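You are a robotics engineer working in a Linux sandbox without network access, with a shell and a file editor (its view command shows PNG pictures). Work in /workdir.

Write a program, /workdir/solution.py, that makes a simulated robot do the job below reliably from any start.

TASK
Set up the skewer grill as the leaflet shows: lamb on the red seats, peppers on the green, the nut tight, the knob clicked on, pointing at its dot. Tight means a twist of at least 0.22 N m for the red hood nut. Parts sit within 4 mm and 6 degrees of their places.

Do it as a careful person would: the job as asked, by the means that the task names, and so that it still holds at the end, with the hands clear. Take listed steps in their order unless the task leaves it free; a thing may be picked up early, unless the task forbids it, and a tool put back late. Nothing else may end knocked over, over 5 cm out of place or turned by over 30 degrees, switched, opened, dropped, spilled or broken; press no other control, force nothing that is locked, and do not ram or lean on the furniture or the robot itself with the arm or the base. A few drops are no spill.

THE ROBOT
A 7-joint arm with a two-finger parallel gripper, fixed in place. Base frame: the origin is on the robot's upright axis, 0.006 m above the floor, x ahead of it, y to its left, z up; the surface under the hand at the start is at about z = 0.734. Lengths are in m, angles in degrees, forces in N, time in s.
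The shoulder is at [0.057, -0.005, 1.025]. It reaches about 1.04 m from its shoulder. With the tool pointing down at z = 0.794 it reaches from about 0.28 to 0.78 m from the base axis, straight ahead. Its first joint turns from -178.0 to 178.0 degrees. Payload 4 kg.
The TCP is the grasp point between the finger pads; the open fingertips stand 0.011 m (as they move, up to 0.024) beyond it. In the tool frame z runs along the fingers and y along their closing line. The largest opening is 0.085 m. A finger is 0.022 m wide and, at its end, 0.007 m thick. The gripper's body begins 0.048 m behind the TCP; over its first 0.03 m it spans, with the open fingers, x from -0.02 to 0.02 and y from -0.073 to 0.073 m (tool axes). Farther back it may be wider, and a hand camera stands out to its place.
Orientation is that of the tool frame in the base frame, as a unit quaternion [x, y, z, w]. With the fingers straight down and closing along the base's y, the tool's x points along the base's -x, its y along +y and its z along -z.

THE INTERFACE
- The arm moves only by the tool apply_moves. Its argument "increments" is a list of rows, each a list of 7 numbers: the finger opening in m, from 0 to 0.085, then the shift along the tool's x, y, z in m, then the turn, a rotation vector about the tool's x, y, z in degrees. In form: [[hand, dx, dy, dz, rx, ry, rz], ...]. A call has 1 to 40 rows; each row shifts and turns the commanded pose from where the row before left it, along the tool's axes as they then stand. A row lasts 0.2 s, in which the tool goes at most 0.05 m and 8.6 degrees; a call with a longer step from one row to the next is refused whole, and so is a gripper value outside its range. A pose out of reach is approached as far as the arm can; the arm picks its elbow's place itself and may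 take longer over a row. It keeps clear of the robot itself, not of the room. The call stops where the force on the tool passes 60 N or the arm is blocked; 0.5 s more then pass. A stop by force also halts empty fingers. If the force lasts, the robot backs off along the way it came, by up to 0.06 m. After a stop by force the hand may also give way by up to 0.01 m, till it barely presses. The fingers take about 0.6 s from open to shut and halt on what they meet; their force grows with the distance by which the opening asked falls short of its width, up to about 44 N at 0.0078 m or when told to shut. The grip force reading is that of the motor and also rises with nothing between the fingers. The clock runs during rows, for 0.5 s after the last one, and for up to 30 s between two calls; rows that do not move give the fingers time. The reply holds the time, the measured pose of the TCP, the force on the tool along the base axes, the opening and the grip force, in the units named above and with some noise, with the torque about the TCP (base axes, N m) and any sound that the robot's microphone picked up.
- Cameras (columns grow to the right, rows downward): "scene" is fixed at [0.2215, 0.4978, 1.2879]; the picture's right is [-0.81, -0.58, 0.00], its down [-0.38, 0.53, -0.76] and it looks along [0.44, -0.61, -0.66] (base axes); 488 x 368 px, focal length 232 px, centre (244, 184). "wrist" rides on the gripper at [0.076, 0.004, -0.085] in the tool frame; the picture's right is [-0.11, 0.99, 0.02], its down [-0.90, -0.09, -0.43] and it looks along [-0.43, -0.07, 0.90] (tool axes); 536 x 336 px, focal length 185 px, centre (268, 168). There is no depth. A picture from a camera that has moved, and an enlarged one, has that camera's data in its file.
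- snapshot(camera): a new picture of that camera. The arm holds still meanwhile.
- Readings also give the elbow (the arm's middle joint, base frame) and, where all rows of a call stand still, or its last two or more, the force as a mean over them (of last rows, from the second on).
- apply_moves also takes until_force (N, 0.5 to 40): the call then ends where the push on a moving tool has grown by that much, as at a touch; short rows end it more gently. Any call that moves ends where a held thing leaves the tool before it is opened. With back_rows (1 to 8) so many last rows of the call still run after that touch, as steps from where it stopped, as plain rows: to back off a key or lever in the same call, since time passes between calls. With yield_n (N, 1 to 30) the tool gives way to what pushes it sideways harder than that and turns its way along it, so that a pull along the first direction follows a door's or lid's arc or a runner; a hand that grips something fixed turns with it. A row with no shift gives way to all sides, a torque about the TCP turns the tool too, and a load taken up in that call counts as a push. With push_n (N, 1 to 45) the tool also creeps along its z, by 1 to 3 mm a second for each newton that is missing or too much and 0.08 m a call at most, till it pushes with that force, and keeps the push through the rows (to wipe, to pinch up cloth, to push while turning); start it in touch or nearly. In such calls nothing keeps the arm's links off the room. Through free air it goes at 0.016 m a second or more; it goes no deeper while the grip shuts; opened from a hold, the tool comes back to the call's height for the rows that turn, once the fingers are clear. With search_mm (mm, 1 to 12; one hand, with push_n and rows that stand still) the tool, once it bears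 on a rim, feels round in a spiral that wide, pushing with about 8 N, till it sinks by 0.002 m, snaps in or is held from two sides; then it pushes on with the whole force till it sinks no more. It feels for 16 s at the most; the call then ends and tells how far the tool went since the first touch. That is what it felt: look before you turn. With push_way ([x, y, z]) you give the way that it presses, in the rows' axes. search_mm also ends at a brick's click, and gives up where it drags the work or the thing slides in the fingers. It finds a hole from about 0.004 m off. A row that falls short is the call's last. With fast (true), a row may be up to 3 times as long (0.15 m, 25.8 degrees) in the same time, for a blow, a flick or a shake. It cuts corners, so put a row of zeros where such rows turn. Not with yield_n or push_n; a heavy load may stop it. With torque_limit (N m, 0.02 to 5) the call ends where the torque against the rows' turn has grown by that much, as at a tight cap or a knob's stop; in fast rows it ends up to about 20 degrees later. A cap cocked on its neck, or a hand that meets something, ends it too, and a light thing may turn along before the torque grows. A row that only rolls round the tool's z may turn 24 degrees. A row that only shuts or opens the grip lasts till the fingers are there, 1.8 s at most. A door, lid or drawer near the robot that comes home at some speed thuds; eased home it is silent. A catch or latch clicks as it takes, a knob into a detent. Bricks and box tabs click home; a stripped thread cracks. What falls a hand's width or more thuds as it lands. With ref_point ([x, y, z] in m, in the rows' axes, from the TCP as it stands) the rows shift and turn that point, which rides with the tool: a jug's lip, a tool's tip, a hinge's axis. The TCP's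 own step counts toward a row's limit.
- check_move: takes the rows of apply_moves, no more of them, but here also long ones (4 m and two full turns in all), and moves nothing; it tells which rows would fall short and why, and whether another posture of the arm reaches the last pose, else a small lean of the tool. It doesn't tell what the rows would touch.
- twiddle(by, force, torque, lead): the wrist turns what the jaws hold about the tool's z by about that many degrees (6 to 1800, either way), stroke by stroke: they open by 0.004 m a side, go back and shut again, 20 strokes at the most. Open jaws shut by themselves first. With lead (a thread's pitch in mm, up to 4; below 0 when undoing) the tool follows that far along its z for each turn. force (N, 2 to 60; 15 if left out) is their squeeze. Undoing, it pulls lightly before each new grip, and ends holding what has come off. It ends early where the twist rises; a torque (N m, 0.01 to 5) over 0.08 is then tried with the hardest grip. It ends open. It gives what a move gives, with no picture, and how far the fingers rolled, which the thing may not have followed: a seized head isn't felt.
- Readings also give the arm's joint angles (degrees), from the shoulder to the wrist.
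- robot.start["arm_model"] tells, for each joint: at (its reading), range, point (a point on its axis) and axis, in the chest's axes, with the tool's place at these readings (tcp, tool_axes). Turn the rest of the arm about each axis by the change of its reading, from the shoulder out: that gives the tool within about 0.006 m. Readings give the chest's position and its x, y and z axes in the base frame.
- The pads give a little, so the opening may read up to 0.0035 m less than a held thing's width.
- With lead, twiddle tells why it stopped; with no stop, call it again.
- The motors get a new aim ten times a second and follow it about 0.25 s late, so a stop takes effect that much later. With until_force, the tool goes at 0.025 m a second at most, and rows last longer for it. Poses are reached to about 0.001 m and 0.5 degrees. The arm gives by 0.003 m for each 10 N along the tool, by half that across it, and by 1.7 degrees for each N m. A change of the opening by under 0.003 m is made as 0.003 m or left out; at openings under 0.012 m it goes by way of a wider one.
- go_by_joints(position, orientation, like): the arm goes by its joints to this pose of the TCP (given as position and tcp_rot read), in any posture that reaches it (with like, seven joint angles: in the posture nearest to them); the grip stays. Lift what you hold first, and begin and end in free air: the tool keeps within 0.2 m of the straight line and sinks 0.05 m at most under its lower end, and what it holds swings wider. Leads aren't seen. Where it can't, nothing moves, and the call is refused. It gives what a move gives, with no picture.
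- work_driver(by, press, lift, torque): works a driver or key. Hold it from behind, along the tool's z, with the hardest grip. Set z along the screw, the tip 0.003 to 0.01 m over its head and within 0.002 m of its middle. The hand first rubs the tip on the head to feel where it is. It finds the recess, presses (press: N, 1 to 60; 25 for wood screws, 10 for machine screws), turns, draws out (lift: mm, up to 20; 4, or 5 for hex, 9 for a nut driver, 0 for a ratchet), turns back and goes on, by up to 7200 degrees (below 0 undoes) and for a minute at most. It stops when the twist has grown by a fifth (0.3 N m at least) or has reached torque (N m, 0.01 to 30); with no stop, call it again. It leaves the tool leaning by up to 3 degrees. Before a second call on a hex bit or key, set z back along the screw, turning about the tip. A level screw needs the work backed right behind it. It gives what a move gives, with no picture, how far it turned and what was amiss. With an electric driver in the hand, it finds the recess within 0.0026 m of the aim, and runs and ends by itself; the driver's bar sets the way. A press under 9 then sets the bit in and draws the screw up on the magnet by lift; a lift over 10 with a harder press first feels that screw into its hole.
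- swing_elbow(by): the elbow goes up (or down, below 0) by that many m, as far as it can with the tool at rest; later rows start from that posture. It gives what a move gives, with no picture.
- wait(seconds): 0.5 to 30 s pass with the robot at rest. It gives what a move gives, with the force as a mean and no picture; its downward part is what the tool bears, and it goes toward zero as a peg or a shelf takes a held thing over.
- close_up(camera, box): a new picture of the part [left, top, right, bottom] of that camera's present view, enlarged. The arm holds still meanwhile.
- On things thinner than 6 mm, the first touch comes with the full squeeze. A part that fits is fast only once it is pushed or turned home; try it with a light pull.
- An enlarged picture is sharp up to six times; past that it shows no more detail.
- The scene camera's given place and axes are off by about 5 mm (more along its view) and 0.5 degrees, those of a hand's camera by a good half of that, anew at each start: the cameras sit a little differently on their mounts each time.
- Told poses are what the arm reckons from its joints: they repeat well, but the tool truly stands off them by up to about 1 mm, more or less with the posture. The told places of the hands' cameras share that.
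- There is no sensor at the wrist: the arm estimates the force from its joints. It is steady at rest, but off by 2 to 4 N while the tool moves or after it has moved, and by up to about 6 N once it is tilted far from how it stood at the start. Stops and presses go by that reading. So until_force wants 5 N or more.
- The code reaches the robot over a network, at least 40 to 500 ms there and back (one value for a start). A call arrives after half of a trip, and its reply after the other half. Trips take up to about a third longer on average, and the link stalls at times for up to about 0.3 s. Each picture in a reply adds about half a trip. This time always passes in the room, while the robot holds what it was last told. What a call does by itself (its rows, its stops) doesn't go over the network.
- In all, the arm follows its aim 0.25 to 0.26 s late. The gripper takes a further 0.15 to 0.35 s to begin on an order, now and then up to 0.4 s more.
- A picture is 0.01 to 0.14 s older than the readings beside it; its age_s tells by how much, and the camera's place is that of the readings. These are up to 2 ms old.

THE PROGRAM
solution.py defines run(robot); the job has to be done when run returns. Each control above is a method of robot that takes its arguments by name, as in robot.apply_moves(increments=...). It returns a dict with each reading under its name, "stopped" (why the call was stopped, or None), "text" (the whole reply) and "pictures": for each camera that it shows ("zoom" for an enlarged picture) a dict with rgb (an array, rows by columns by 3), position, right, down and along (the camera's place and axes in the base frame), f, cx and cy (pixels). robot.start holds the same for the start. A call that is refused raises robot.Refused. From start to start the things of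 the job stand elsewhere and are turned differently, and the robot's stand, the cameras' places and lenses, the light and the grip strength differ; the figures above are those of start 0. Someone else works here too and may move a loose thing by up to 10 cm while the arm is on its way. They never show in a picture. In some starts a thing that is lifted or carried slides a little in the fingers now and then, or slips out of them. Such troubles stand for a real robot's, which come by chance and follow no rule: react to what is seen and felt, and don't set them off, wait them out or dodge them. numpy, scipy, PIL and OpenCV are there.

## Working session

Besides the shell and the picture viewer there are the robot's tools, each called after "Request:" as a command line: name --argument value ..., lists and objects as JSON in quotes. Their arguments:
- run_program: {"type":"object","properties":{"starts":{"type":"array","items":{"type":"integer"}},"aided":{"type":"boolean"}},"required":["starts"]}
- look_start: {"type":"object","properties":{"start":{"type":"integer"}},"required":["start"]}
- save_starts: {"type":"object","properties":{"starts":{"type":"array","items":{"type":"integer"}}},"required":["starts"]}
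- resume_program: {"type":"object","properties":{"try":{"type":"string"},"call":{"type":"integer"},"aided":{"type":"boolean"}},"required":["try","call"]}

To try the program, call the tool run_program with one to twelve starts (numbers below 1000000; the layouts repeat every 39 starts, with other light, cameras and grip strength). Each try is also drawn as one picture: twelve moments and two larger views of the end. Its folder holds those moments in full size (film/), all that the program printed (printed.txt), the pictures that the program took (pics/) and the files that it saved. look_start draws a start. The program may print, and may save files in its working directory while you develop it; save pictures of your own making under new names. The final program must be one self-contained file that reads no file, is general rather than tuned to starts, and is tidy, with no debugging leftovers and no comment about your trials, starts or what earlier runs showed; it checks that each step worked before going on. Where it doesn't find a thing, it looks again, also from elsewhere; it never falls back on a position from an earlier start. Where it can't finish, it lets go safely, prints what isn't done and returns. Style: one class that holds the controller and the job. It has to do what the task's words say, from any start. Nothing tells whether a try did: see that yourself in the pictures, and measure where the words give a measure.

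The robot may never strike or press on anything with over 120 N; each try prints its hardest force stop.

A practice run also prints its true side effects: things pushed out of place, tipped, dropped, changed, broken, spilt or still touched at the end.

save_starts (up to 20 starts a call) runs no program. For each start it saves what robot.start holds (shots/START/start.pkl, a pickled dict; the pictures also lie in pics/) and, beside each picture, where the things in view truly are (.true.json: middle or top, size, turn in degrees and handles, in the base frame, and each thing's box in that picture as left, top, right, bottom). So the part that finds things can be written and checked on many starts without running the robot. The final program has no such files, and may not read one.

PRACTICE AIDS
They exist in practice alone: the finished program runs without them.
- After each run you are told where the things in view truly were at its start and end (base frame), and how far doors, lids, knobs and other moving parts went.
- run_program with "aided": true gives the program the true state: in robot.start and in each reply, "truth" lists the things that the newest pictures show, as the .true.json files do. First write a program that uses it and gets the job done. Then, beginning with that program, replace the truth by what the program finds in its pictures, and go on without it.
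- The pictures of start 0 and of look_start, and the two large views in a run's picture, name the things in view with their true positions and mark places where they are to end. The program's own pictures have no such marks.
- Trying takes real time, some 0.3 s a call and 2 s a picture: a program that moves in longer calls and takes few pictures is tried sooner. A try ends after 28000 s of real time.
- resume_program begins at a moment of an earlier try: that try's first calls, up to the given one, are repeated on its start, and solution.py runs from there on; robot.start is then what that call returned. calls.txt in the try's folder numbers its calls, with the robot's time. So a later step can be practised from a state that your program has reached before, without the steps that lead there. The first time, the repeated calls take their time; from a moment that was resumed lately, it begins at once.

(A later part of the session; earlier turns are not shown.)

```bash
cd /workdir && sed -n 1320,1720p solution.py
```

```text
            ladder = found[0]
            for distance in distances:
                ladder = ladder + [tuple(nudged(self.arm, np.array(ladder[-1]), position + distance * way, axes))]
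                found.append(ladder)
        return found

    def route(self, goal):
        """Postures by way of which the arm gets to a goal posture without touching anything."""
        balls, solids = self.hand(), self.solids()
        ends = np.array([self.joints, goal])
        end_gaps, end_places = self.posture_clearance(ends, balls, solids), forward(self.arm, ends)[0]

        @functools.cache
        def margin(a, b):
            """The least gap on a stretch, leaving out where it widens from that at the route's ends."""
            way = np.linspace(a, b, int(norm(np.subtract(a, b) * LEVERS) / 4) + 4)[1:-1]
            away = norm(forward(self.arm, way)[0][:, None] - end_places)
            gaps = self.posture_clearance(way, balls, solids)
            return gaps[gaps < np.min(end_gaps - 0.3 * np.abs(end_gaps) - MM + 0.15 * away, 1)].min(initial=1)

        paths = []
        for out, back in itertools.product(self.ladders(self.joints), self.ladders(goal)):
            tucked = (out[-1][0] + back[-1][0]) / 2, 5, 0, 65, 0, 80, (out[-1][6] + back[-1][6]) / 2
            paths += [out + back[::-1], out + [tucked] + back[::-1]]
        paths.sort(key=lambda path: norm(np.diff(path, axis=0) * LEVERS).sum())
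        for needed, path in itertools.product((0.028, 0.016, 0.008, 0.003), paths):
            if all(margin(a, b) >= needed for a, b in itertools.pairwise(path)):
                kept = path[:1]
                for via, after in itertools.pairwise(path[1:]):
                    if margin(kept[-1], after) < needed:
                        kept.append(via)
                return np.array(kept[1:])
        raise RuntimeError('the arm has no free way')

    def by_joints(self, joints, position, axes):
        """Asks for a move by the joints; tells whether it was accepted."""
        turned, shift = arm_error(joint_lines(self.arm, joints), self.errors[6:])
        try:
            reply = self.robot.go_by_joints(position=((position - shift) @ turned).tolist(), like=joints.tolist(),
                                            orientation=Rotation.from_matrix(turned.T @ axes).as_quat().tolist())
        except self.robot.Refused:
            return False
        self.aim = (position, axes)
        ensure(not self.read(reply)['stopped'], 'the arm was stopped on its way')
        return True

    def swing_to(self, joints, position, axes, halvings=3):
        """A move by the joints; it is made in halves where it bulges far from the straight line or is refused."""
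        if self.held:
            self.firm_up(self.held)
        half = (self.joints + joints) / 2
        midway, midway_axes, _, _ = forward(self.arm, half)
        bulge, sag = norm(midway - (self.position + position) / 2), min(self.position[2], position[2]) - midway[2]
        if bulge < 0.14 and sag < 0.03 and self.by_joints(joints, position, axes):
            return
        if halvings:
            self.swing_to(half, midway, midway_axes, halvings - 1)
            self.swing_to(joints, position, axes, halvings - 1)
        else:
            ensure(bulge < 0.01 and self.move(position, axes), 'the arm cannot go the planned way')

    def travel(self, plan):
        """Goes to the first stop of a plan."""
        for via in self.route(plan.joints):
            self.swing_to(via, *forward(self.arm, via)[:2])
        self.swing_to(plan.joints, plan.stops[0], plan.axes)

    def best_posture(self, stops, axes, costs):
        """Of several straight paths through 'stops' (stops x paths), the cheapest and how to begin it."""
        kept = np.argsort(costs)[:min(np.isfinite(costs).sum(), 1500 // len(stops))]
        if not len(kept):
            return NO_PLAN
        joints = np.array([postures(self.arm, stop[kept], axes[kept]) for stop in stops])
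        swept = np.nan_to_num(np.abs(np.diff(joints, axis=0, prepend=joints[:1])).max((0, 3)))
        costs = (costs[kept] + strain(self.arm, joints).max(0) + (swept / 45) ** 4
                 + np.nan_to_num(np.abs(joints[0] - self.joints).max(-1)) / 200)
        posture, path = np.unravel_index(np.argsort(costs, axis=None)[:30], costs.shape)
        gaps = self.posture_clearance(np.nan_to_num(joints[:, posture, path]).reshape(-1, 7), self.body[:1], self.solids())
        costs = np.where(gaps.reshape(len(stops), -1).min(0) > 0.005, costs[posture, path], np.inf)
        best = costs.argmin()
        index = kept[path[best]]
        return Record(cost=costs[best], index=index, joints=joints[0, posture[best], path[best]],
                      stops=stops[:, index], axes=axes[index])

    # ------------------------------------------------------------ looking

    def shoot(self, points, grain):
        """A picture that holds the points, tiled from close-ups so that a pixel spans about 'grain' (mm)."""
        size = np.array(self.camera.rgb.shape[1::-1], float)
        pixels, depth = project(self.camera, (points - self.position) @ self.axes)
        low, high = np.clip(pixels.min(0), 0, size - 1), np.clip(pixels.max(0) + 1, 1, size)
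        zoom = np.clip(depth.mean() / self.camera.f / (grain * MM), 1, 6)
        tiles = np.clip(np.ceil((high - low) * zoom / size - 0.25), 1, 2)
        zoom = min(np.min(tiles * size / (high - low)), 6)
        tiles = np.minimum(tiles, np.floor(zoom + 0.25))
        step = size / max(zoom, tiles.max())
        corner = np.clip((low + high - tiles * step) / 2, 0, np.maximum(size - tiles * step, 0))
        pictures = [[self.robot.close_up(camera='wrist', box=[*map(float, at), *map(float, np.minimum(at + step, size))])
                     ['pictures']['zoom'] for at in (corner + step * (column, row) for column in range(int(tiles[0])))]
                    for row in range(int(tiles[1]))]
        view = corrected(view_of(pictures[0][0], joint_lines(self.arm, self.joints)), self.errors)
        view.rgb = np.uint8(joined([joined([np.float32(tile['rgb']) for tile in row], 1) for row in pictures], 0) + 0.5)
        view.distance = depth.mean()
        position, axes = self.tool_in(view)
        balls = np.vstack([finger_balls(self.gap), self.body[:3]])
        view.free = outside_balls(view, position + balls[:, :3] @ axes.T, balls[:, 3] + MM)
        self.palette = self.palette or palette_of(view, spread_over(points.mean(0), 0.33, 0.008))
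        return changed(view, edges=edge_field(view.rgb, 0.9), colours=classify(view.rgb, self.palette), fields={})

    def tool_in(self, view):
        axes = view.axes @ self.camera.axes.T
        return view.eye - axes @ self.camera.eye, axes

    def settle(self):
        return self.read(self.robot.wait(seconds=0.5))

    def face(self, target, azimuth, lean, distance, roll=None, sight=(-0.14, 0, 1)):
        """Brings the camera to see a target, as nearly as can be from the given side (0: the robot's)."""
        azimuths, leans, spins, scales = grid(turns(12), np.arange(5, 62, 8), turns(24), (1, 1.25))
        ways, bearing = direction(azimuths + azimuth_of(target), leans), azimuth_of(target)
        axes = frame(-ways, direction(bearing)) @ about(Z, spins) @ frame(np.array(sight), X).T
        positions = target + ways * (distance * scales)[:, None] - axes @ self.camera.eye
        costs = angle_between(ways, direction(bearing + 180 + azimuth, lean)) / 5 + 10 * (scales - 1)
        if roll is not None:
            costs += angle_between(axes[:, :, 1], direction(bearing - 90 + roll)) / 10
        costs[clearance(self.hand(), positions, axes, self.solids()) < 0.028] = np.inf
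        self.travel(required(self.best_posture(positions[None], axes, costs), 'there is no place to look from'))
        self.settle()

    def look(self, points, grain, *stance, **options):
        self.face(points.mean(0), *stance, **options)
        return self.shoot(points, grain)

    def sight_grill(self, view):
        """The grill as one picture shows it, or None."""
        seen = refine([view], refine([view], self.grill, (), (6, 6, 10, 0, 0, 3)))
        if seen.score < 0.45:
            seen = refine([view], find_grill([view], self.grill.origin, 0.15, self.grill.scale))
        return seen if seen.score > 0.45 and trace(view, seen)[3].mean() > 0.35 else None

    def get_bearings(self):
        """Finds grill, leaflet and table in two pictures from high up, and gives these."""
        for bearing in (12, 40, -15, 25, 0):
            centre = 0.58 * direction(bearing) + TABLE_HEIGHT * Z
            self.grill, self.table, self.palette, self.fixed = None, None, None, []
            self.unknown = [box(centre + 0.3 * X, np.eye(3), (0.6, 1.5, 0.26))]
            view = self.look(ring(centre, 0.6), 1.4, 0, 15, 0.6, 0)
            seen = refine([view], find_grill([view], centre, 0.4, 1.0))
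            if seen.score < 0.45:
                continue
            scale = (view.eye[2] - TABLE_HEIGHT) / (view.eye[2] - seen.origin[2])
            self.grill = thing(GRILL, view.eye + scale * (seen.origin - view.eye), seen.axes, scale)
            views = [view, self.look(corners(self.grill.origin + (0.26, 0, 0.1), 0.42), 1.2, 0, 40, 0.6, 0)]
            self.fixed = [find_leaflet(views, self.grill.origin)]
            self.table = find_table(views, self.fixed[0])
            if self.fixed[0].score + self.table.score > 0.65:
                self.unknown = [self.table_top(), cylinder(self.grill.origin, Z, 0.11, 0, 0.22)]
                return views
        raise RuntimeError('the grill was not found')

    def table_top(self):
        """The room over the table that loose parts may take up."""
        return box(self.table.origin, self.table.axes, (0.47, 0.6, 0.17))

    def measure_grill(self, views):
        """Calibrates on the grill from these and further pictures; leaves out those from before it was moved."""
        sightings = [(view, seen) for view in views if (seen := self.sight_grill(view))]
        for _ in range(3):
            for stance in ((0, 35, 0.3, 0), (-90, 32, 0.34, 90), (90, 32, 0.34, -90), (0, 15, 0.42, 160)):
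                view = self.look(ring(middle_of(self.grill), 0.13), 0.5, *stance)
                if seen := self.sight_grill(view):
                    sightings.append((view, seen))
                    self.grill = changed(seen, origin=np.append(seen.origin[:2], self.grill.origin[2]))
            while len(sightings) >= 5:
                errors, grill = calibrate(sightings, self.grill)
                if all(edge_score([corrected(view, errors)], grill) > 0.7 * seen.score for view, seen in sightings):
                    self.errors, self.grill = errors, changed(grill, score=np.median([seen.score for _, seen in sightings]))
                    self.camera = corrected(self.camera, errors)
                    return corrected(sightings[-1][0], errors)
                del sightings[0]
        raise RuntimeError('the grill could not be measured')

    def pictures_of(self, points, grain, distance, stances=FROM_ALL_ROUND, roll=None):
        """Pictures from several sides, which differ a little from call to call."""
        twist = next(self.twists)
        return [self.look(points, grain, azimuth + twist, lean, distance, roll) for azimuth, lean in stances]

    def pictures_of_table(self):
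        views = []
        for side in (0.27, -0.27):
            points = in_room(self.table, np.column_stack(grid((-0.45, 0.05), side + np.array((-0.36, 0.36)), 0.05)))
            roll = azimuth_of(self.table.axes[:, 0]) - azimuth_of(points.mean(0))
            views += self.pictures_of(points, 0.8, 0.56, FROM_THE_FRONT, roll)
        return views

    def pictures_of_rack(self):
        return self.pictures_of(ring(in_room(self.fixed[1], (0.01, 0, 0.05)), 0.25), 0.65, 0.42)

    def pictures_of_grill(self):
        return self.pictures_of(corners(in_room(self.grill, 0.11 * Z), 0.17), 0.45, 0.36)

    def missing(self, kind):
        return kind.count - sum(part.kind is kind for part in self.things() + [self.held] * bool(self.held))

    def anything_missing(self):
        return any(self.missing(kind) > 0 for kind in PARTS)

    def remember(self, part, views):
        room = corners(middle_of(part), 0.04 + 1.5 * part.kind.size)
        self.loose.append(changed(part, views=[cropped(view, room) for view in best_views(views, room.mean(0))]))

    def forget(self, part):
        self.loose = [other for other in self.loose if other is not part]

    def detect(self, views, centre, radius, least=0.8):
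        """Takes stock of a disc of the table and of the grill there: forgets what is gone, finds what is missing."""
        for part in [part for part in self.loose if norm((middle_of(part) - centre)[:2]) < radius]:
            self.forget(part)
            seen = refine(best_views(views, middle_of(part)), part, self.things())
            if seen.score > max(0.9 * part.kind.sure, 0.8 * part.score) and self.missing(part.kind) > 0:
                self.remember(seen, views)
        levels = [(np.append(centre[:2], self.grill.origin[2]), radius + 0.04)]
        if self.places and norm((centre - self.grill.origin)[:2]) < radius + 0.14:
            levels.append((in_room(self.grill, (0.02, 0, 0.034)), 0.13))
            levels += [(part.origin + 0.012 * Z, 0.08) for part in self.fitted() if part.kind is HOOD]
        for level, kind in itertools.product(levels, PARTS):
            if self.missing(kind) > 0:
                known = self.things() + [changed(self.table, kind=BEFORE_THE_TABLE)]
                found = candidates(views, kind, self.grill.scale, *level, known, self.missing(kind))
                for part in chosen(found, known, self.missing(kind), least * kind.sure):
                    self.remember(part, views)

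    def survey(self):
        """Finds the grill and all parts, and calibrates the camera on the way."""
        views = self.get_bearings() + self.pictures_of_table()
        view = self.measure_grill(views)
        views = [changed(corrected(view, self.errors), fields={}) for view in views]
        leaflet = find_leaflet(views[:2], self.grill.origin)
        self.table = find_table(views, leaflet)
        self.fixed = [leaflet, find_board(views, self.grill.origin, self.grill.scale)]
        self.search_table(views[2:])
        if self.anything_missing():
            self.search_table()
        self.flats = [part.origin for part in self.loose if part.kind in (CUP, HOOD) and part.axes[2, 2] > 0.998]
        colours = sample(view.colours, project(view, in_room(self.grill, GRILL.paint[:48, :3]))[0]).reshape(6, 8, -1)
        redness = colours[..., RED].mean(1) - colours[..., GREEN].mean(1)
        steps = ([(CUP, seat + 40 * Z) for seat in SEATS], [(GUARD, 40.5 * Z)],
                 [(LAMB if red > np.median(redness) else PEPPER, seat + 44 * Z) for seat, red in zip(SEATS, redness)],
                 [(HOOD, 189.7 * Z)], [(NUT, NUT_REST / MM)], [(KNOB, 127 * X + 31.5 * Z)])
        self.places = [Record(step=step, kind=kind, origin=origin * MM, done=False, fast=False)
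                       for step, places in enumerate(steps) for kind, origin in places]

    def search(self, centre, radius):
        """Looks anew at a part of the table."""
        area = ring(np.append(centre[:2], self.grill.origin[2] + 0.04), radius + 0.06)
        self.unknown = [cylinder(area.mean(0), Z, radius + 0.06, -0.04, 0.12)]
        self.detect(self.pictures_of(area, 3 * radius, 0.27 + radius), centre, radius)
        self.unknown = []

    def search_table(self, views=None):
        """Looks at the whole table and round the rack, and then closely at what was seen but faintly."""
        self.unknown = [self.table_top()]
        views = (views or self.pictures_of_table()) + self.pictures_of_rack()
        self.detect(views, in_room(self.table, -0.23 * X), 0.6, least=0.6)
        self.unknown = []
        for part in [part for part in self.loose if part.score < 0.9 * part.kind.sure]:
            self.forget(part)
            self.search(middle_of(part), 0.1)

    def search_closely(self):
        """Looks at the table bit by bit, as long as something is missing."""
        for spot in in_room(self.table, np.column_stack(grid((-0.34, -0.1), (0.2, 0.44, -0.2, -0.44), 0))):
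            if self.anything_missing():
                self.search(spot, 0.17)

    def sits(self, place, views):
        """Whether pictures show a part in its place."""
        target, others = self.target(place), self.things(place)
        part, spread, lean = target, leeway(place.kind, 1) * (1, 1, 1, 0.5, 0.5, 1), 5
        if place.kind in SKEWERS:
            part, spread, lean = pivoted(target, 0.01, size=0.13), (0.5, 0.5, 0.7, 2, 2, 0), 6.5
        seen = refine(views, part, others, spread)
        off, tilt = norm(seen.origin - target.origin), angle_between(seen.axes[:, 2], Z)
        return seen.score > 0.35 and off < 3.5 * MM and tilt < lean

    def pinned(self, place):
        """Whether a fitted part is fastened, or held in its place by a later one."""
        return place.done and (place.fast or any(
            other.done and other.step > place.step and (other.kind is HOOD or norm((other.origin - place.origin)[:2]) < MM)
            for other in self.places))

    def inspect(self):
        """Looks at the grill from all sides: where it stands, and which parts sit in their places."""
        views = self.pictures_of_grill()
        grill, others = self.assembly()
        seen = refine(views, grill, others, (1.5, 1.5, 0, 0, 0, 1))
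        if seen.score < 0.35:
            poses = [(axes, grill.scale * GRILL.middle) for axes in about(Z, np.arange(-40, 41, 5)) @ grill.axes]
            seen = best_of([seen] + [refine(views, rough, (), (4, 4, 0, 0, 0, 3)) for rough in
                                     by_edges(views, grill.kind, grill.scale, spread_over(grill.origin, 0.15, 0.1), poses, 5, 4)])
        ensure(seen.score > 0.25, 'the grill was not found again')
        if norm(in_room(seen, 0.1 * np.eye(3)) - in_room(grill, 0.1 * np.eye(3))).max() > 1.5 * MM:
            self.grill = changed(self.grill, origin=seen.origin, axes=seen.axes)
        self.unknown = []
        step = self.next_step()
        for place in self.places:
            if place.step <= step and not self.pinned(place) and (place.done or self.missing(place.kind) > 0):
                place.done = self.sits(place, views)

    def look_over(self):
        """Makes sure once more of the fitted parts that the hood does not hide."""
        views = self.pictures_of_grill()
        for place in self.places:
            shown = sum(trace(view, self.target(place), self.things(place))[3].mean() for view in views)
            if place.done and place.kind in (CUP, HOOD, NUT, KNOB) and shown > 0.3:
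                place.done = self.sits(place, views)

    # ------------------------------------------------------------ planning

    def crowding(self, gap, stops, axes, but=None):
        """For each path of the hand, the cost of coming near things; infinite where it would hit one."""
        solids = self.solids(but)
        floors, others = ([solid for solid in solids if wide == (not solid.round and solid.half[:2].min() > 0.1)]
                          for wide in (True, False))
        way = np.concatenate([np.linspace(a, b, int(norm(b - a).max() / 0.03) + 2)[1:]
                              for a, b in itertools.pairwise(stops)] + [stops[:1]])
        poses = way.reshape(-1, 3), np.tile(axes, (len(way), 1, 1))
        costs = 0
        for balls, group, least, ample in ((finger_balls(gap), floors, -2, 2), (finger_balls(gap), others, -4, 7),
                                           (self.body, solids, 3, 22)):
            gaps = clearance(balls, *poses, group, ample * MM).reshape(len(way), -1).min(0) / MM
            costs = costs + np.where(gaps > least, 14 * ramp(gaps, ample, least) ** 3, np.inf)
        return costs

    def plan_pick(self, part, grip, place=None):
        """The best way to take a loose part with a grip: stand-off, grip and lifted place."""
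        hold, poses = holding(part, grip), [part]
        if part.kind is GUARD:
            poses.append(placed(GUARD, middle_of(part), part.axes @ about(X, 180), part.scale))
        spins = about(Z, turns(24 if part.kind.round else 1))
        axes = np.concatenate([pose.axes @ about(Z, azimuth_of(pose.axes[2]) * part.kind.round) @ spins @ hold.axes.T
                               for pose in poses])
        positions = np.repeat([pose.origin for pose in poses], len(spins), 0) - axes @ hold.origin
        positions, axes = positions[axes[:, 2, 2] < -0.15], axes[axes[:, 2, 2] < -0.15]
        if not len(axes):
            return NO_PLAN
        up = part.axes[:, 2] if part.axes[2, 2] > 0.97 else Z
        stops = np.array([positions - 0.065 * axes[..., 2], positions, positions + 0.055 * up])
        costs = self.crowding(hold.width + 2 * FINGER_ROOM, stops, axes, place or part) + 3 * np.abs(axes[:, 2, 1]) + grip.cost
        return changed(self.best_posture(stops, axes, costs + self.ill_omen(positions, axes)), part=part, hold=hold)

    def ill_omen(self, positions, axes):
        """The cost of tool poses for being like ones that have failed there, or for reaching as low."""
        costs = 0
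        for position, tried in self.failures:
            likeness = ((axes[..., 1] @ tried[:, 1]) * (axes[..., 2] @ tried[:, 2])) ** 8
            as_low = fingertip_height(positions, axes) < fingertip_height(position, tried) + 4 * MM
            costs = costs + (norm(positions - position) < 0.025) * (5 * likeness + 4 * as_low)
        return costs

    def plan_put(self, hold, target, rise, but=None):
        """The best way to set a held part down as the target stands: hover, release and stand-off."""
        axes = target.axes @ about(Z, turns(24 if target.kind.round else 1)) @ hold.axes.T
        positions = target.origin - axes @ hold.origin
        stops = np.array([positions + rise * Z, positions, positions - 0.055 * axes[..., 2]])
        costs = self.crowding(hold.width + 8 * MM, stops, axes, but)
        return self.best_posture(stops, axes, costs + self.ill_omen(positions, axes))

    def plan_fit(self, hold, place):
        return self.plan_put(hold, self.target(place), (hold.kind.entry * hold.scale + 20) * MM)

    def free_spots(self, room):
        """Handy places on the table or the board that have this much room about them."""
        spots = in_room(self.table, np.column_stack(grid(np.arange(-0.36, 0, 0.03), np.arange(-0.48, 0.5, 0.03), 0)))
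        plate = solids_of(self.fixed[1])[0]
        inside = np.min(plate.half[:2] - np.abs((spots - plate.centre) @ plate.axes[:, :2]), 1)
        spots = np.vstack([(spots + np.outer(inside > 0, 2 * plate.half[2] * Z))[np.abs(inside) > room / 2]] + self.flats)
        gaps = np.min([distance_to(solid, spots + 0.02 * Z) for solid in self.solids()
                       if solid.round or solid.half[:2].min() < 0.1], 0)
        merits = (np.minimum(gaps, room) * 10 - np.abs(norm(spots[:, :2]) - 0.58) - 0.5 * norm(spots - self.position)
                  + 0.1 * (np.arange(len(spots))[::-1] < len(self.flats)))
        return spots[distinct(merits, spots, 0.08, 10)]

    def prospects(self, part):
        """For each grip, the cost of fitting a part so held to its farthest open place, or else of regripping it."""
        place = max((place for place in self.places if place.kind is part.kind),
                    key=lambda place: norm(self.target(place).origin) - place.done)
        options = []
        for grip in part.kind.grips:
            cost = self.plan_fit(holding(part, grip), place).cost if grip.final else np.inf
            options.append(Record(grip=grip, cost=cost, place=place) if np.isfinite(cost)
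                           else Record(grip=grip, cost=REGRIP * (1 + self.regrips), place=None))
        return place, options

    def best_pick(self, options, bound=np.inf):
        """Of several options (a part, a grip and the cost of what follows), the cheapest with its pick."""
        best = NO_PLAN
        for option in sorted(options, key=lambda option: option.cost + option.grip.cost):
            if option.cost + option.grip.cost + 0.5 < min(best.cost, bound):
                pick = self.plan_pick(option.part, option.grip)
                best = cheapest([best, changed(pick, cost=option.cost + pick.cost, place=option.place)])
```

```bash
cd /workdir && sed -n 1720,2115p solution.py
```

```text
                best = cheapest([best, changed(pick, cost=option.cost + pick.cost, place=option.place)])
        return best

    def plan_park(self):
        """The best way to lay the held part down so that it can then be gripped better."""
        held, kind, best = self.held, self.held.kind, NO_PLAN
        options = [option for option in self.prospects(held)[1] if option.place]
        enough = 5 + min([option.cost + option.grip.cost for option in options], default=REGRIP)
        rests = [(round(lean / 90) * 90, height) for lean, height, _, _ in kind.rests if not 0 < lean < 60]
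        for (lean, height), spot in itertools.product(rests, self.free_spots(0.04 + 1.4 * kind.size)):
            for heading in (0, 40, -40, 80, -80, 130, -130, 180) if lean == 90 or not kind.round else (0,):
                axes = about(Z, azimuth_of(-spot) + heading) @ about(Y, lean)
                if lean == 90:
                    axes = axes @ about(Z, -azimuth_of(held.axes[2]))
                part = placed(kind, spot + height * held.scale * MM * Z, axes, held.scale)
                if best.cost < enough + lean / 15 or any(clash(part, other) > 4 * MM for other in self.things()):
                    continue
                plan = self.plan_put(held, part, 0.05)
                cost = plan.cost + lean / 15
                if cost < best.cost:
                    pick = self.best_pick([changed(option, part=part) for option in options], best.cost - cost)
                    best = cheapest([best, changed(plan, cost=cost + min(pick.cost, enough + REGRIP), part=part)])
        return best

    def burden(self, part):
        """The cost of what a part would drag along when it is lifted."""
        depths = [max(clash(changed(part, origin=part.origin + rise * Z), other) for rise in (0.012, 0.025, 0.04))
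                  for other in self.loose if other is not part]
        return np.maximum(np.array(depths) / MM - 2, 0).sum()

    def plan_step(self, places):
        """Which part to take next and how, and its place; None for that where it must be regripped first."""
        options = []
        for kind in {place.kind.name: place.kind for place in places}.values():
            parts = [(part, self.burden(part)) for part in self.loose if part.kind is kind]
            if parts:
                place, prospects = self.prospects(parts[0][0])
                nearness = -20 * norm(self.target(place).origin[:2])
                options += [changed(option, part=part, cost=option.cost + nearness + burden)
                            for option, (part, burden) in itertools.product(prospects, parts)]
        return self.best_pick(options)

    # ------------------------------------------------------------ taking and setting down

    def still_there(self, view, part):
        others = self.things(part)
        return (norm(middle_of(part) - self.position) > 0.16 or trace(view, part, others)[3].mean() < 0.6
                or edge_score([view], part, others) > 0.2 or refine([view], part, others).score > 0.42)

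    def sight_again(self, plan):
        """A plan's loose part as it is seen from close by, provided that nothing has moved there."""
        part = plan.part
        others, view = self.things(part), self.shoot(corners(middle_of(part), 0.1), 0.45)
        seen = refine(part.views + [view], part, others, leeway(part.kind, 1.5))
        score = edge_score([view], seen, others)
        if score < max(0.3, refine([view], seen, others).score - 0.25):
            self.failures.append((plan.stops[1], plan.axes))
            raise RuntimeError(f'the {part.kind.name} is not where it was')
        ensure(all(self.still_there(view, other) for other in self.loose if other is not part),
               f'things near the {part.kind.name} are not where they were')
        return seen

    def firm_up(self, hold):
        """Shuts the fingers step by step while they barely squeeze."""
        while self.reply['finger_force'] < 10 and self.opening > hold.narrowest - 3 * MM:
            self.set_fingers(self.opening - 3.1 * MM)

    def close_on(self, hold):
        """Shuts the fingers as hard as a part bears; tells whether they met it."""
        self.set_fingers(hold.width - hold.kind.squeeze)
        self.firm_up(hold)
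        return hold.narrowest < self.gap < hold.width + 2.5 * MM

    def grasp(self, plan, position, axes):
        """Goes in from a plan's stand-off and grips its part; backs out where that fails."""
        self.move(position - 0.045 * axes[:, 2], axes)
        for _ in range(2):  # the force reading may jump without a touch
            if norm(self.position - position) > 8 * MM and not self.feel_to(position):
                self.move(self.position - MM * axes[:, 2], axes)
        if norm(self.position - position) > 8 * MM or not self.close_on(plan.hold):
            self.failures.append((position, axes))
            self.set_fingers(plan.hold.width + 2 * FINGER_ROOM)
            self.move(plan.stops[0])
            raise RuntimeError(f'the {plan.part.kind.name} was not gripped')

    def approach(self, plan):
        """Goes to a plan's stand-off and opens the fingers for its grip."""
        self.travel(plan)
        self.set_fingers(plan.hold.width + 2 * FINGER_ROOM)
        self.doubt = middle_of(plan.part)

    def take(self, plan):
        """Goes to a part, makes sure where it lies, grips and lifts it."""
        part, hold = plan.part, plan.hold
        self.approach(plan)
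        seen = self.sight_again(plan)
        position, axes = moved_along(plan.stops[1], plan.axes, part, seen)
        self.grasp(plan, position, axes)
        self.forget(part)
        self.held = changed(hold, origin=hold.origin + (position - self.position) @ self.axes * (X + Z))
        lifted = self.aim[0] + plan.stops[2] - plan.stops[1]
        if not self.move(lifted, speed=0.025, until_force=12):
            self.move(position, speed=0.025, until_force=2 * TOUCH + 12)
            self.let_go()
            raise RuntimeError(f'the {part.kind.name} is caught')
        view = self.check_hold()
        if part.kind in SKEWERS and hold.grip.final:  # its point may have stayed down
            self.held = min(self.held, sight_swing([view], self.held), key=lambda held: self.axes[2] @ held.origin)

    def hand_view(self):
        """A picture of the held part, with the camera given in the tool frame."""
        self.settle()
        balls = hull_balls(carried(self.held, self.position, self.axes))
        view = self.shoot(np.vstack([corners(ball[:3], ball[3] + 0.02) for ball in balls]), 0.3)
        return changed(view, eye=self.camera.eye, axes=self.camera.axes)

    def check_hold(self):
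        """Looks how the held part sits in the fingers."""
        self.firm_up(self.held)
        view = self.hand_view()
        self.held = sight_hold(view, self.held)
        return view

    def check_point(self, hover):
        """Looks where a held skewer's point is, against a bare background near the hovering pose."""
        offsets = spread_over(np.zeros(3), 0.24, 0.04, (0, 0.05, 0.1))
        positions, axes = hover.stops[0] + offsets, np.tile(hover.axes, (len(offsets), 1, 1))
        point = self.held.origin
        sight = ball_row(self.camera.eye, point + 0.35 * unit(point - self.camera.eye), 0.01)
        clutter = [solid for part in self.things() for solid in solids_of(part)]
        costs = 10 * norm(offsets) + 5 * ramp(clearance(sight, positions, axes, clutter), 0.02, 0)
        costs[clearance(self.hand(), positions, axes, self.solids()) < 0.02] = np.inf
        self.travel(required(self.best_posture(positions[None], axes, costs), 'there is no room to look at the skewer'))
        views, before = [self.check_hold()], self.held
        self.held = sight_point(views, before)
        if self.held.score < 0.55:
            self.move(self.aim[0] + 0.015 * Z)
            views.append(self.hand_view())
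            self.held = sight_point(views, before)
        self.held = sight_point(views, sight_hold(views[-1], self.held))
        if self.held.score < 0.25:
            raise RuntimeError("the skewer's point is out of sight")

    def let_go(self):
        """Opens the fingers and draws the hand back."""
        self.held = None
        self.doubt = self.position
        self.set_fingers(self.gap + 9 * MM)
        self.move(self.aim[0] - 0.055 * self.aim[1][:, 2], speed=0.06)
        self.settle()

    def park(self):
        """Lays the held part down on a free spot and looks how it came to rest."""
        plan = required(self.plan_park(), f'there is no room to lay the {self.held.kind.name} down')
        self.travel(plan)
        self.feel_to(plan.stops[1] - 2 * MM * Z, slow=0.025)
        self.let_go()
        self.search(middle_of(plan.part), 0.1)

    # ------------------------------------------------------------ fitting parts to the grill

    def grill_near(self, point):
        """The grill as a picture from here shows it about a point, and that picture."""
        view = self.shoot(corners(point, 0.09), 0.5)
        grill, others = self.assembly()
        others += [carried(self.held, *self.tool_in(view))] if self.held else []
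        if trace(view, grill, others)[3].sum() < 80:
            return self.grill, view
        seen = refine([view], grill, others, (1, 1, 0, 0, 0, 0.2))
        if seen.score < 0.25 or norm(seen.origin - grill.origin) > 4 * MM:
            raise RuntimeError('the grill is not where it was')
        return seen, view

    def height_over(self, target):
        return (carried(self.held, self.position, self.axes).origin - target.origin)[2]

    def line_up(self, place):
        """Brings the held part upright and right over its place, by sight; gives the tool's goal."""
        excuse = f'the {place.kind.name} cannot be fitted as it is held'
        if place.kind in SKEWERS:
            self.check_point(required(self.plan_fit(self.held, place), excuse))
        self.travel(required(self.plan_fit(self.held, place), excuse))
        self.check_hold()
        target = self.target(place)
        target.origin = in_room(self.grill_near(target.origin)[0], place.origin)
        axes = swing(self.aim[1] @ self.held.axes[:, 2], Z) @ self.aim[1]
        if not place.kind.round:
            axes = target.axes @ self.held.axes.T
        rise = (place.kind.entry * target.scale + 6) * MM
        if not self.feel_to(target.origin + rise * Z - axes @ self.held.origin, axes):
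            raise RuntimeError(f'the {place.kind.name} met something over its place')
        self.settle()
        return self.aim[0] + target.origin - carried(self.held, self.position, self.axes).origin, axes

    def press_down(self, force, **options):
        self.rows(np.zeros((6, 6)), push_n=force, push_way=(-self.axes[2]).tolist(), **options)

    def clicked(self):
        return 'snap' in self.sounds or 'click' in self.sounds

    def insert(self, place):
        """Lowers the held part into its place; tells whether it went home, and else lifts it again."""
        position, axes = self.line_up(place)
        target, above = self.target(place), self.aim[0]
        self.sounds = ''
        if self.feel_to(position + max(place.kind.entry * target.scale - 6, 0) * MM * Z, slow=0.02):
            self.feel_to(position - 7 * MM * Z, slow=0.014)
        if place.kind is NUT or (self.height_over(target) > 5 * MM and place.kind not in SKEWERS):
            self.press_down(10, search_mm=4)
            self.feel_to(self.position - (self.height_over(target) + 7 * MM) * Z, axes)
        height = self.height_over(target)
        home = -6 * MM < height < 5 * MM
        place.fast = home and place.kind is KNOB and self.clicked()
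        if not home:
            self.failures.append((position, axes))
            self.move(self.position * (X + Y) + (above[2] + 0.01) * Z, axes, 0.04)
            ensure(height > 0, f'the {place.kind.name} missed its place')
        return home

    def confirm(self, place):
        """Lets go of a part and looks that it sits in its place."""
        self.sounds = ''
        self.let_go()
        place.done = True
        view = self.shoot(corners(middle_of(self.target(place)), 0.04 + place.kind.size), 0.4)
        ensure(self.sits(place, [view]) and 'thud' not in self.sounds,
               f'the {place.kind.name} does not seem to sit in its place')

    def quarter_turn(self, plan, position, place):
        """One stroke on the nut; tells whether the twist of a tight nut ended it. A nut that tips is lifted off."""
        self.move(position, plan.axes @ about(Z, -45))
        if not self.close_on(plan.hold):
            if self.gap > plan.hold.narrowest and self.feel_to(plan.stops[0]):
                self.held, place.done, place.origin = plan.hold, False, NUT_REST
                self.check_hold()
            raise RuntimeError('the nut is not square between the fingers')
        self.move(position - THREAD_LEAD / 4 * Z, plan.axes @ about(Z, 45), torque_limit=TIGHT)
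        return 'torque' in str(self.reply['stopped'])

    def tighten(self, place):
        """Screws the nut down its stud from straight above, until the twist has ended three strokes in a row."""
        plan = required(self.plan_pick(self.target(place), SCREWING_GRIP, place), 'the nut cannot be reached')
        self.approach(plan)
        ensure(self.sits(place, [self.shoot(corners(plan.stops[1], 0.05), 0.3)]), 'the nut is not on its stud')
        ensure(self.feel_to(plan.stops[1]), 'the fingers met something over the nut')
        offset, ends = plan.stops[1] - plan.part.origin, [False]
        while not all(ends[-3:]):
            ensure(len(ends) < 45, 'the nut did not come tight')
            position = self.target(place).origin + offset
            ends.append(self.quarter_turn(plan, position, place))
            offset = offset + (self.position - position) * (X + Y) / 3  # the grip draws the hand towards the stud
            place.origin = np.maximum(place.origin - THREAD_LEAD / 4 * Z, NUT_SEAT)
            self.set_fingers(self.gap + 9 * MM)
        place.origin = NUT_SEAT
        self.confirm(place)
        place.fast = True

    def sight_knob(self, place):
        """The knob on its shaft as it is seen from three sides, and the turn that would bring it to its dot."""
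        target = self.target(place)
        views = self.pictures_of(corners(middle_of(target), 0.04), 0.2, 0.22, FROM_CLOSE_BY)
        knob = sight_pointer(views, target, self.things(place))
        self.doubt = target.origin
        ensure(knob.score > 0.3, 'the knob is not on its shaft')
        return knob, rotation_vector(target.axes @ knob.axes.T)[2]

    def reach_for(self, knob, grips, place):
        plan = required(cheapest(self.plan_pick(knob, grip, place) for grip in grips if grip.final),
                        'the knob cannot be reached')
        self.approach(plan)
        return plan

    def press_home(self, knob, place):
        """Presses on the knob's top with shut fingers, harder and harder until it clicks."""
        plan = self.reach_for(knob, PRESSES, place)
        self.set_fingers(0)
        self.sounds = ''
        self.move(plan.stops[1] + 8 * MM * Z, speed=0.05)
        self.feel_to(plan.stops[1] - 6 * MM * Z)
        for force in (14, 22, 32, 45):
            if not self.clicked():
                self.press_down(force)
        place.fast = self.clicked()
        self.move(self.aim[0] + 8 * MM * Z, speed=0.02)
        self.let_go()
        if not place.fast:
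            self.failures.append((plan.stops[1], plan.axes))
            raise RuntimeError('the knob did not click on')

    def click_on(self, place):
        """Turns the knob on its shaft towards its dot; once it is seen to point there, presses it home."""
        knob, turn = self.sight_knob(place)
        if abs(turn) < 2 + self.setbacks / 4:
            self.press_home(knob, place)
            return
        plan = self.reach_for(knob, KNOB.grips, place)
        self.grasp(plan, plan.stops[1], plan.axes)
        self.move(*moved_along(*self.aim, knob, changed(knob, axes=about(Z, np.clip(turn, -15, 15)) @ knob.axes)))
        self.let_go()

    # ------------------------------------------------------------ the job

    def open_places(self):
        return [place for place in self.places if not place.done or (place.kind in (NUT, KNOB) and not place.fast)]

    def next_step(self):
        return min([place.step for place in self.open_places()], default=np.inf)

    def step(self):
        """Fits one more part, in the leaflet's order, or brings one nearer to that."""
        places = [place for place in self.open_places() if place.step == self.next_step()]
        if places[0].done:
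            (self.tighten if places[0].kind is NUT else self.click_on)(places[0])
            return
        plan = self.plan_step(places)
        if np.isinf(plan.cost):
            self.loose = [part for part in self.loose if all(part.kind is not place.kind for place in places)]
            raise RuntimeError(f'no {places[0].kind.name} can be gripped')
        self.take(plan)
        if not plan.place:
            self.regrips += 1
            self.park()
            return
        ensure(any(self.insert(plan.place) for _ in range(3)), f'the {plan.part.kind.name} did not go home')
        self.confirm(plan.place)
        if len(places) == 1 and plan.part.kind in SKEWERS:
            self.inspect()

    def free_hand(self):
        """Lays down what the hand holds, or takes it back from what it is at."""
        if self.held:
            self.park()
        elif clearance(finger_balls(self.gap), self.position[None], self.axes[None], self.solids())[0] < 5 * MM:
            self.let_go()

    def recover(self):
        """Frees the hand and looks anew at what may have changed."""
        doubt = self.doubt
        self.free_hand()
        self.inspect()
        if doubt is not None:
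            self.search(doubt, 0.17)
        if self.anything_missing():
            self.search_table()
        if self.setbacks >= 3:
            self.search_closely()
        self.doubt = None

    def work(self):
        """Goes through the steps; after a mishap it takes stock and goes on, as long as that gets it further."""
        upset, least = False, np.inf
        while self.setbacks < 12 and (not self.places or self.open_places() or upset):
            try:
                if not self.places:
                    self.survey()
                    upset = False
                elif upset:
                    self.recover()
                    upset = False
                else:
                    self.step()
            except (RuntimeError, self.robot.Refused) as mishap:
                print(f'Mishap: {mishap}.')
                upset = True
            left = len(self.open_places()) if self.places else np.inf
            self.setbacks += 1
            if left < least:
                least, self.setbacks, self.regrips = left, 0, 0

    def leave(self):
        """Sets down what the hand may still hold, looks the work over and takes the hand clear of it."""
        try:
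            self.free_hand()
            if self.places:
                self.look_over()
                self.face(middle_of(self.grill), 0, 30, 0.5)
        except (RuntimeError, self.robot.Refused):
            if self.held:
                self.held = None
                self.feel_to(self.position * (X + Y) + self.grill.origin * Z)
                self.let_go()
            self.move(self.position + 0.1 * Z, until_force=2 * TOUCH)

    def run(self):
        self.work()
        self.leave()
        undone = [place.kind.name for place in self.open_places()] if self.places else ['everything']
        print('Not done: ' + ', '.join(undone) if undone else 'The grill is set up.')


def run(robot):
    GrillJob(robot).run()
```

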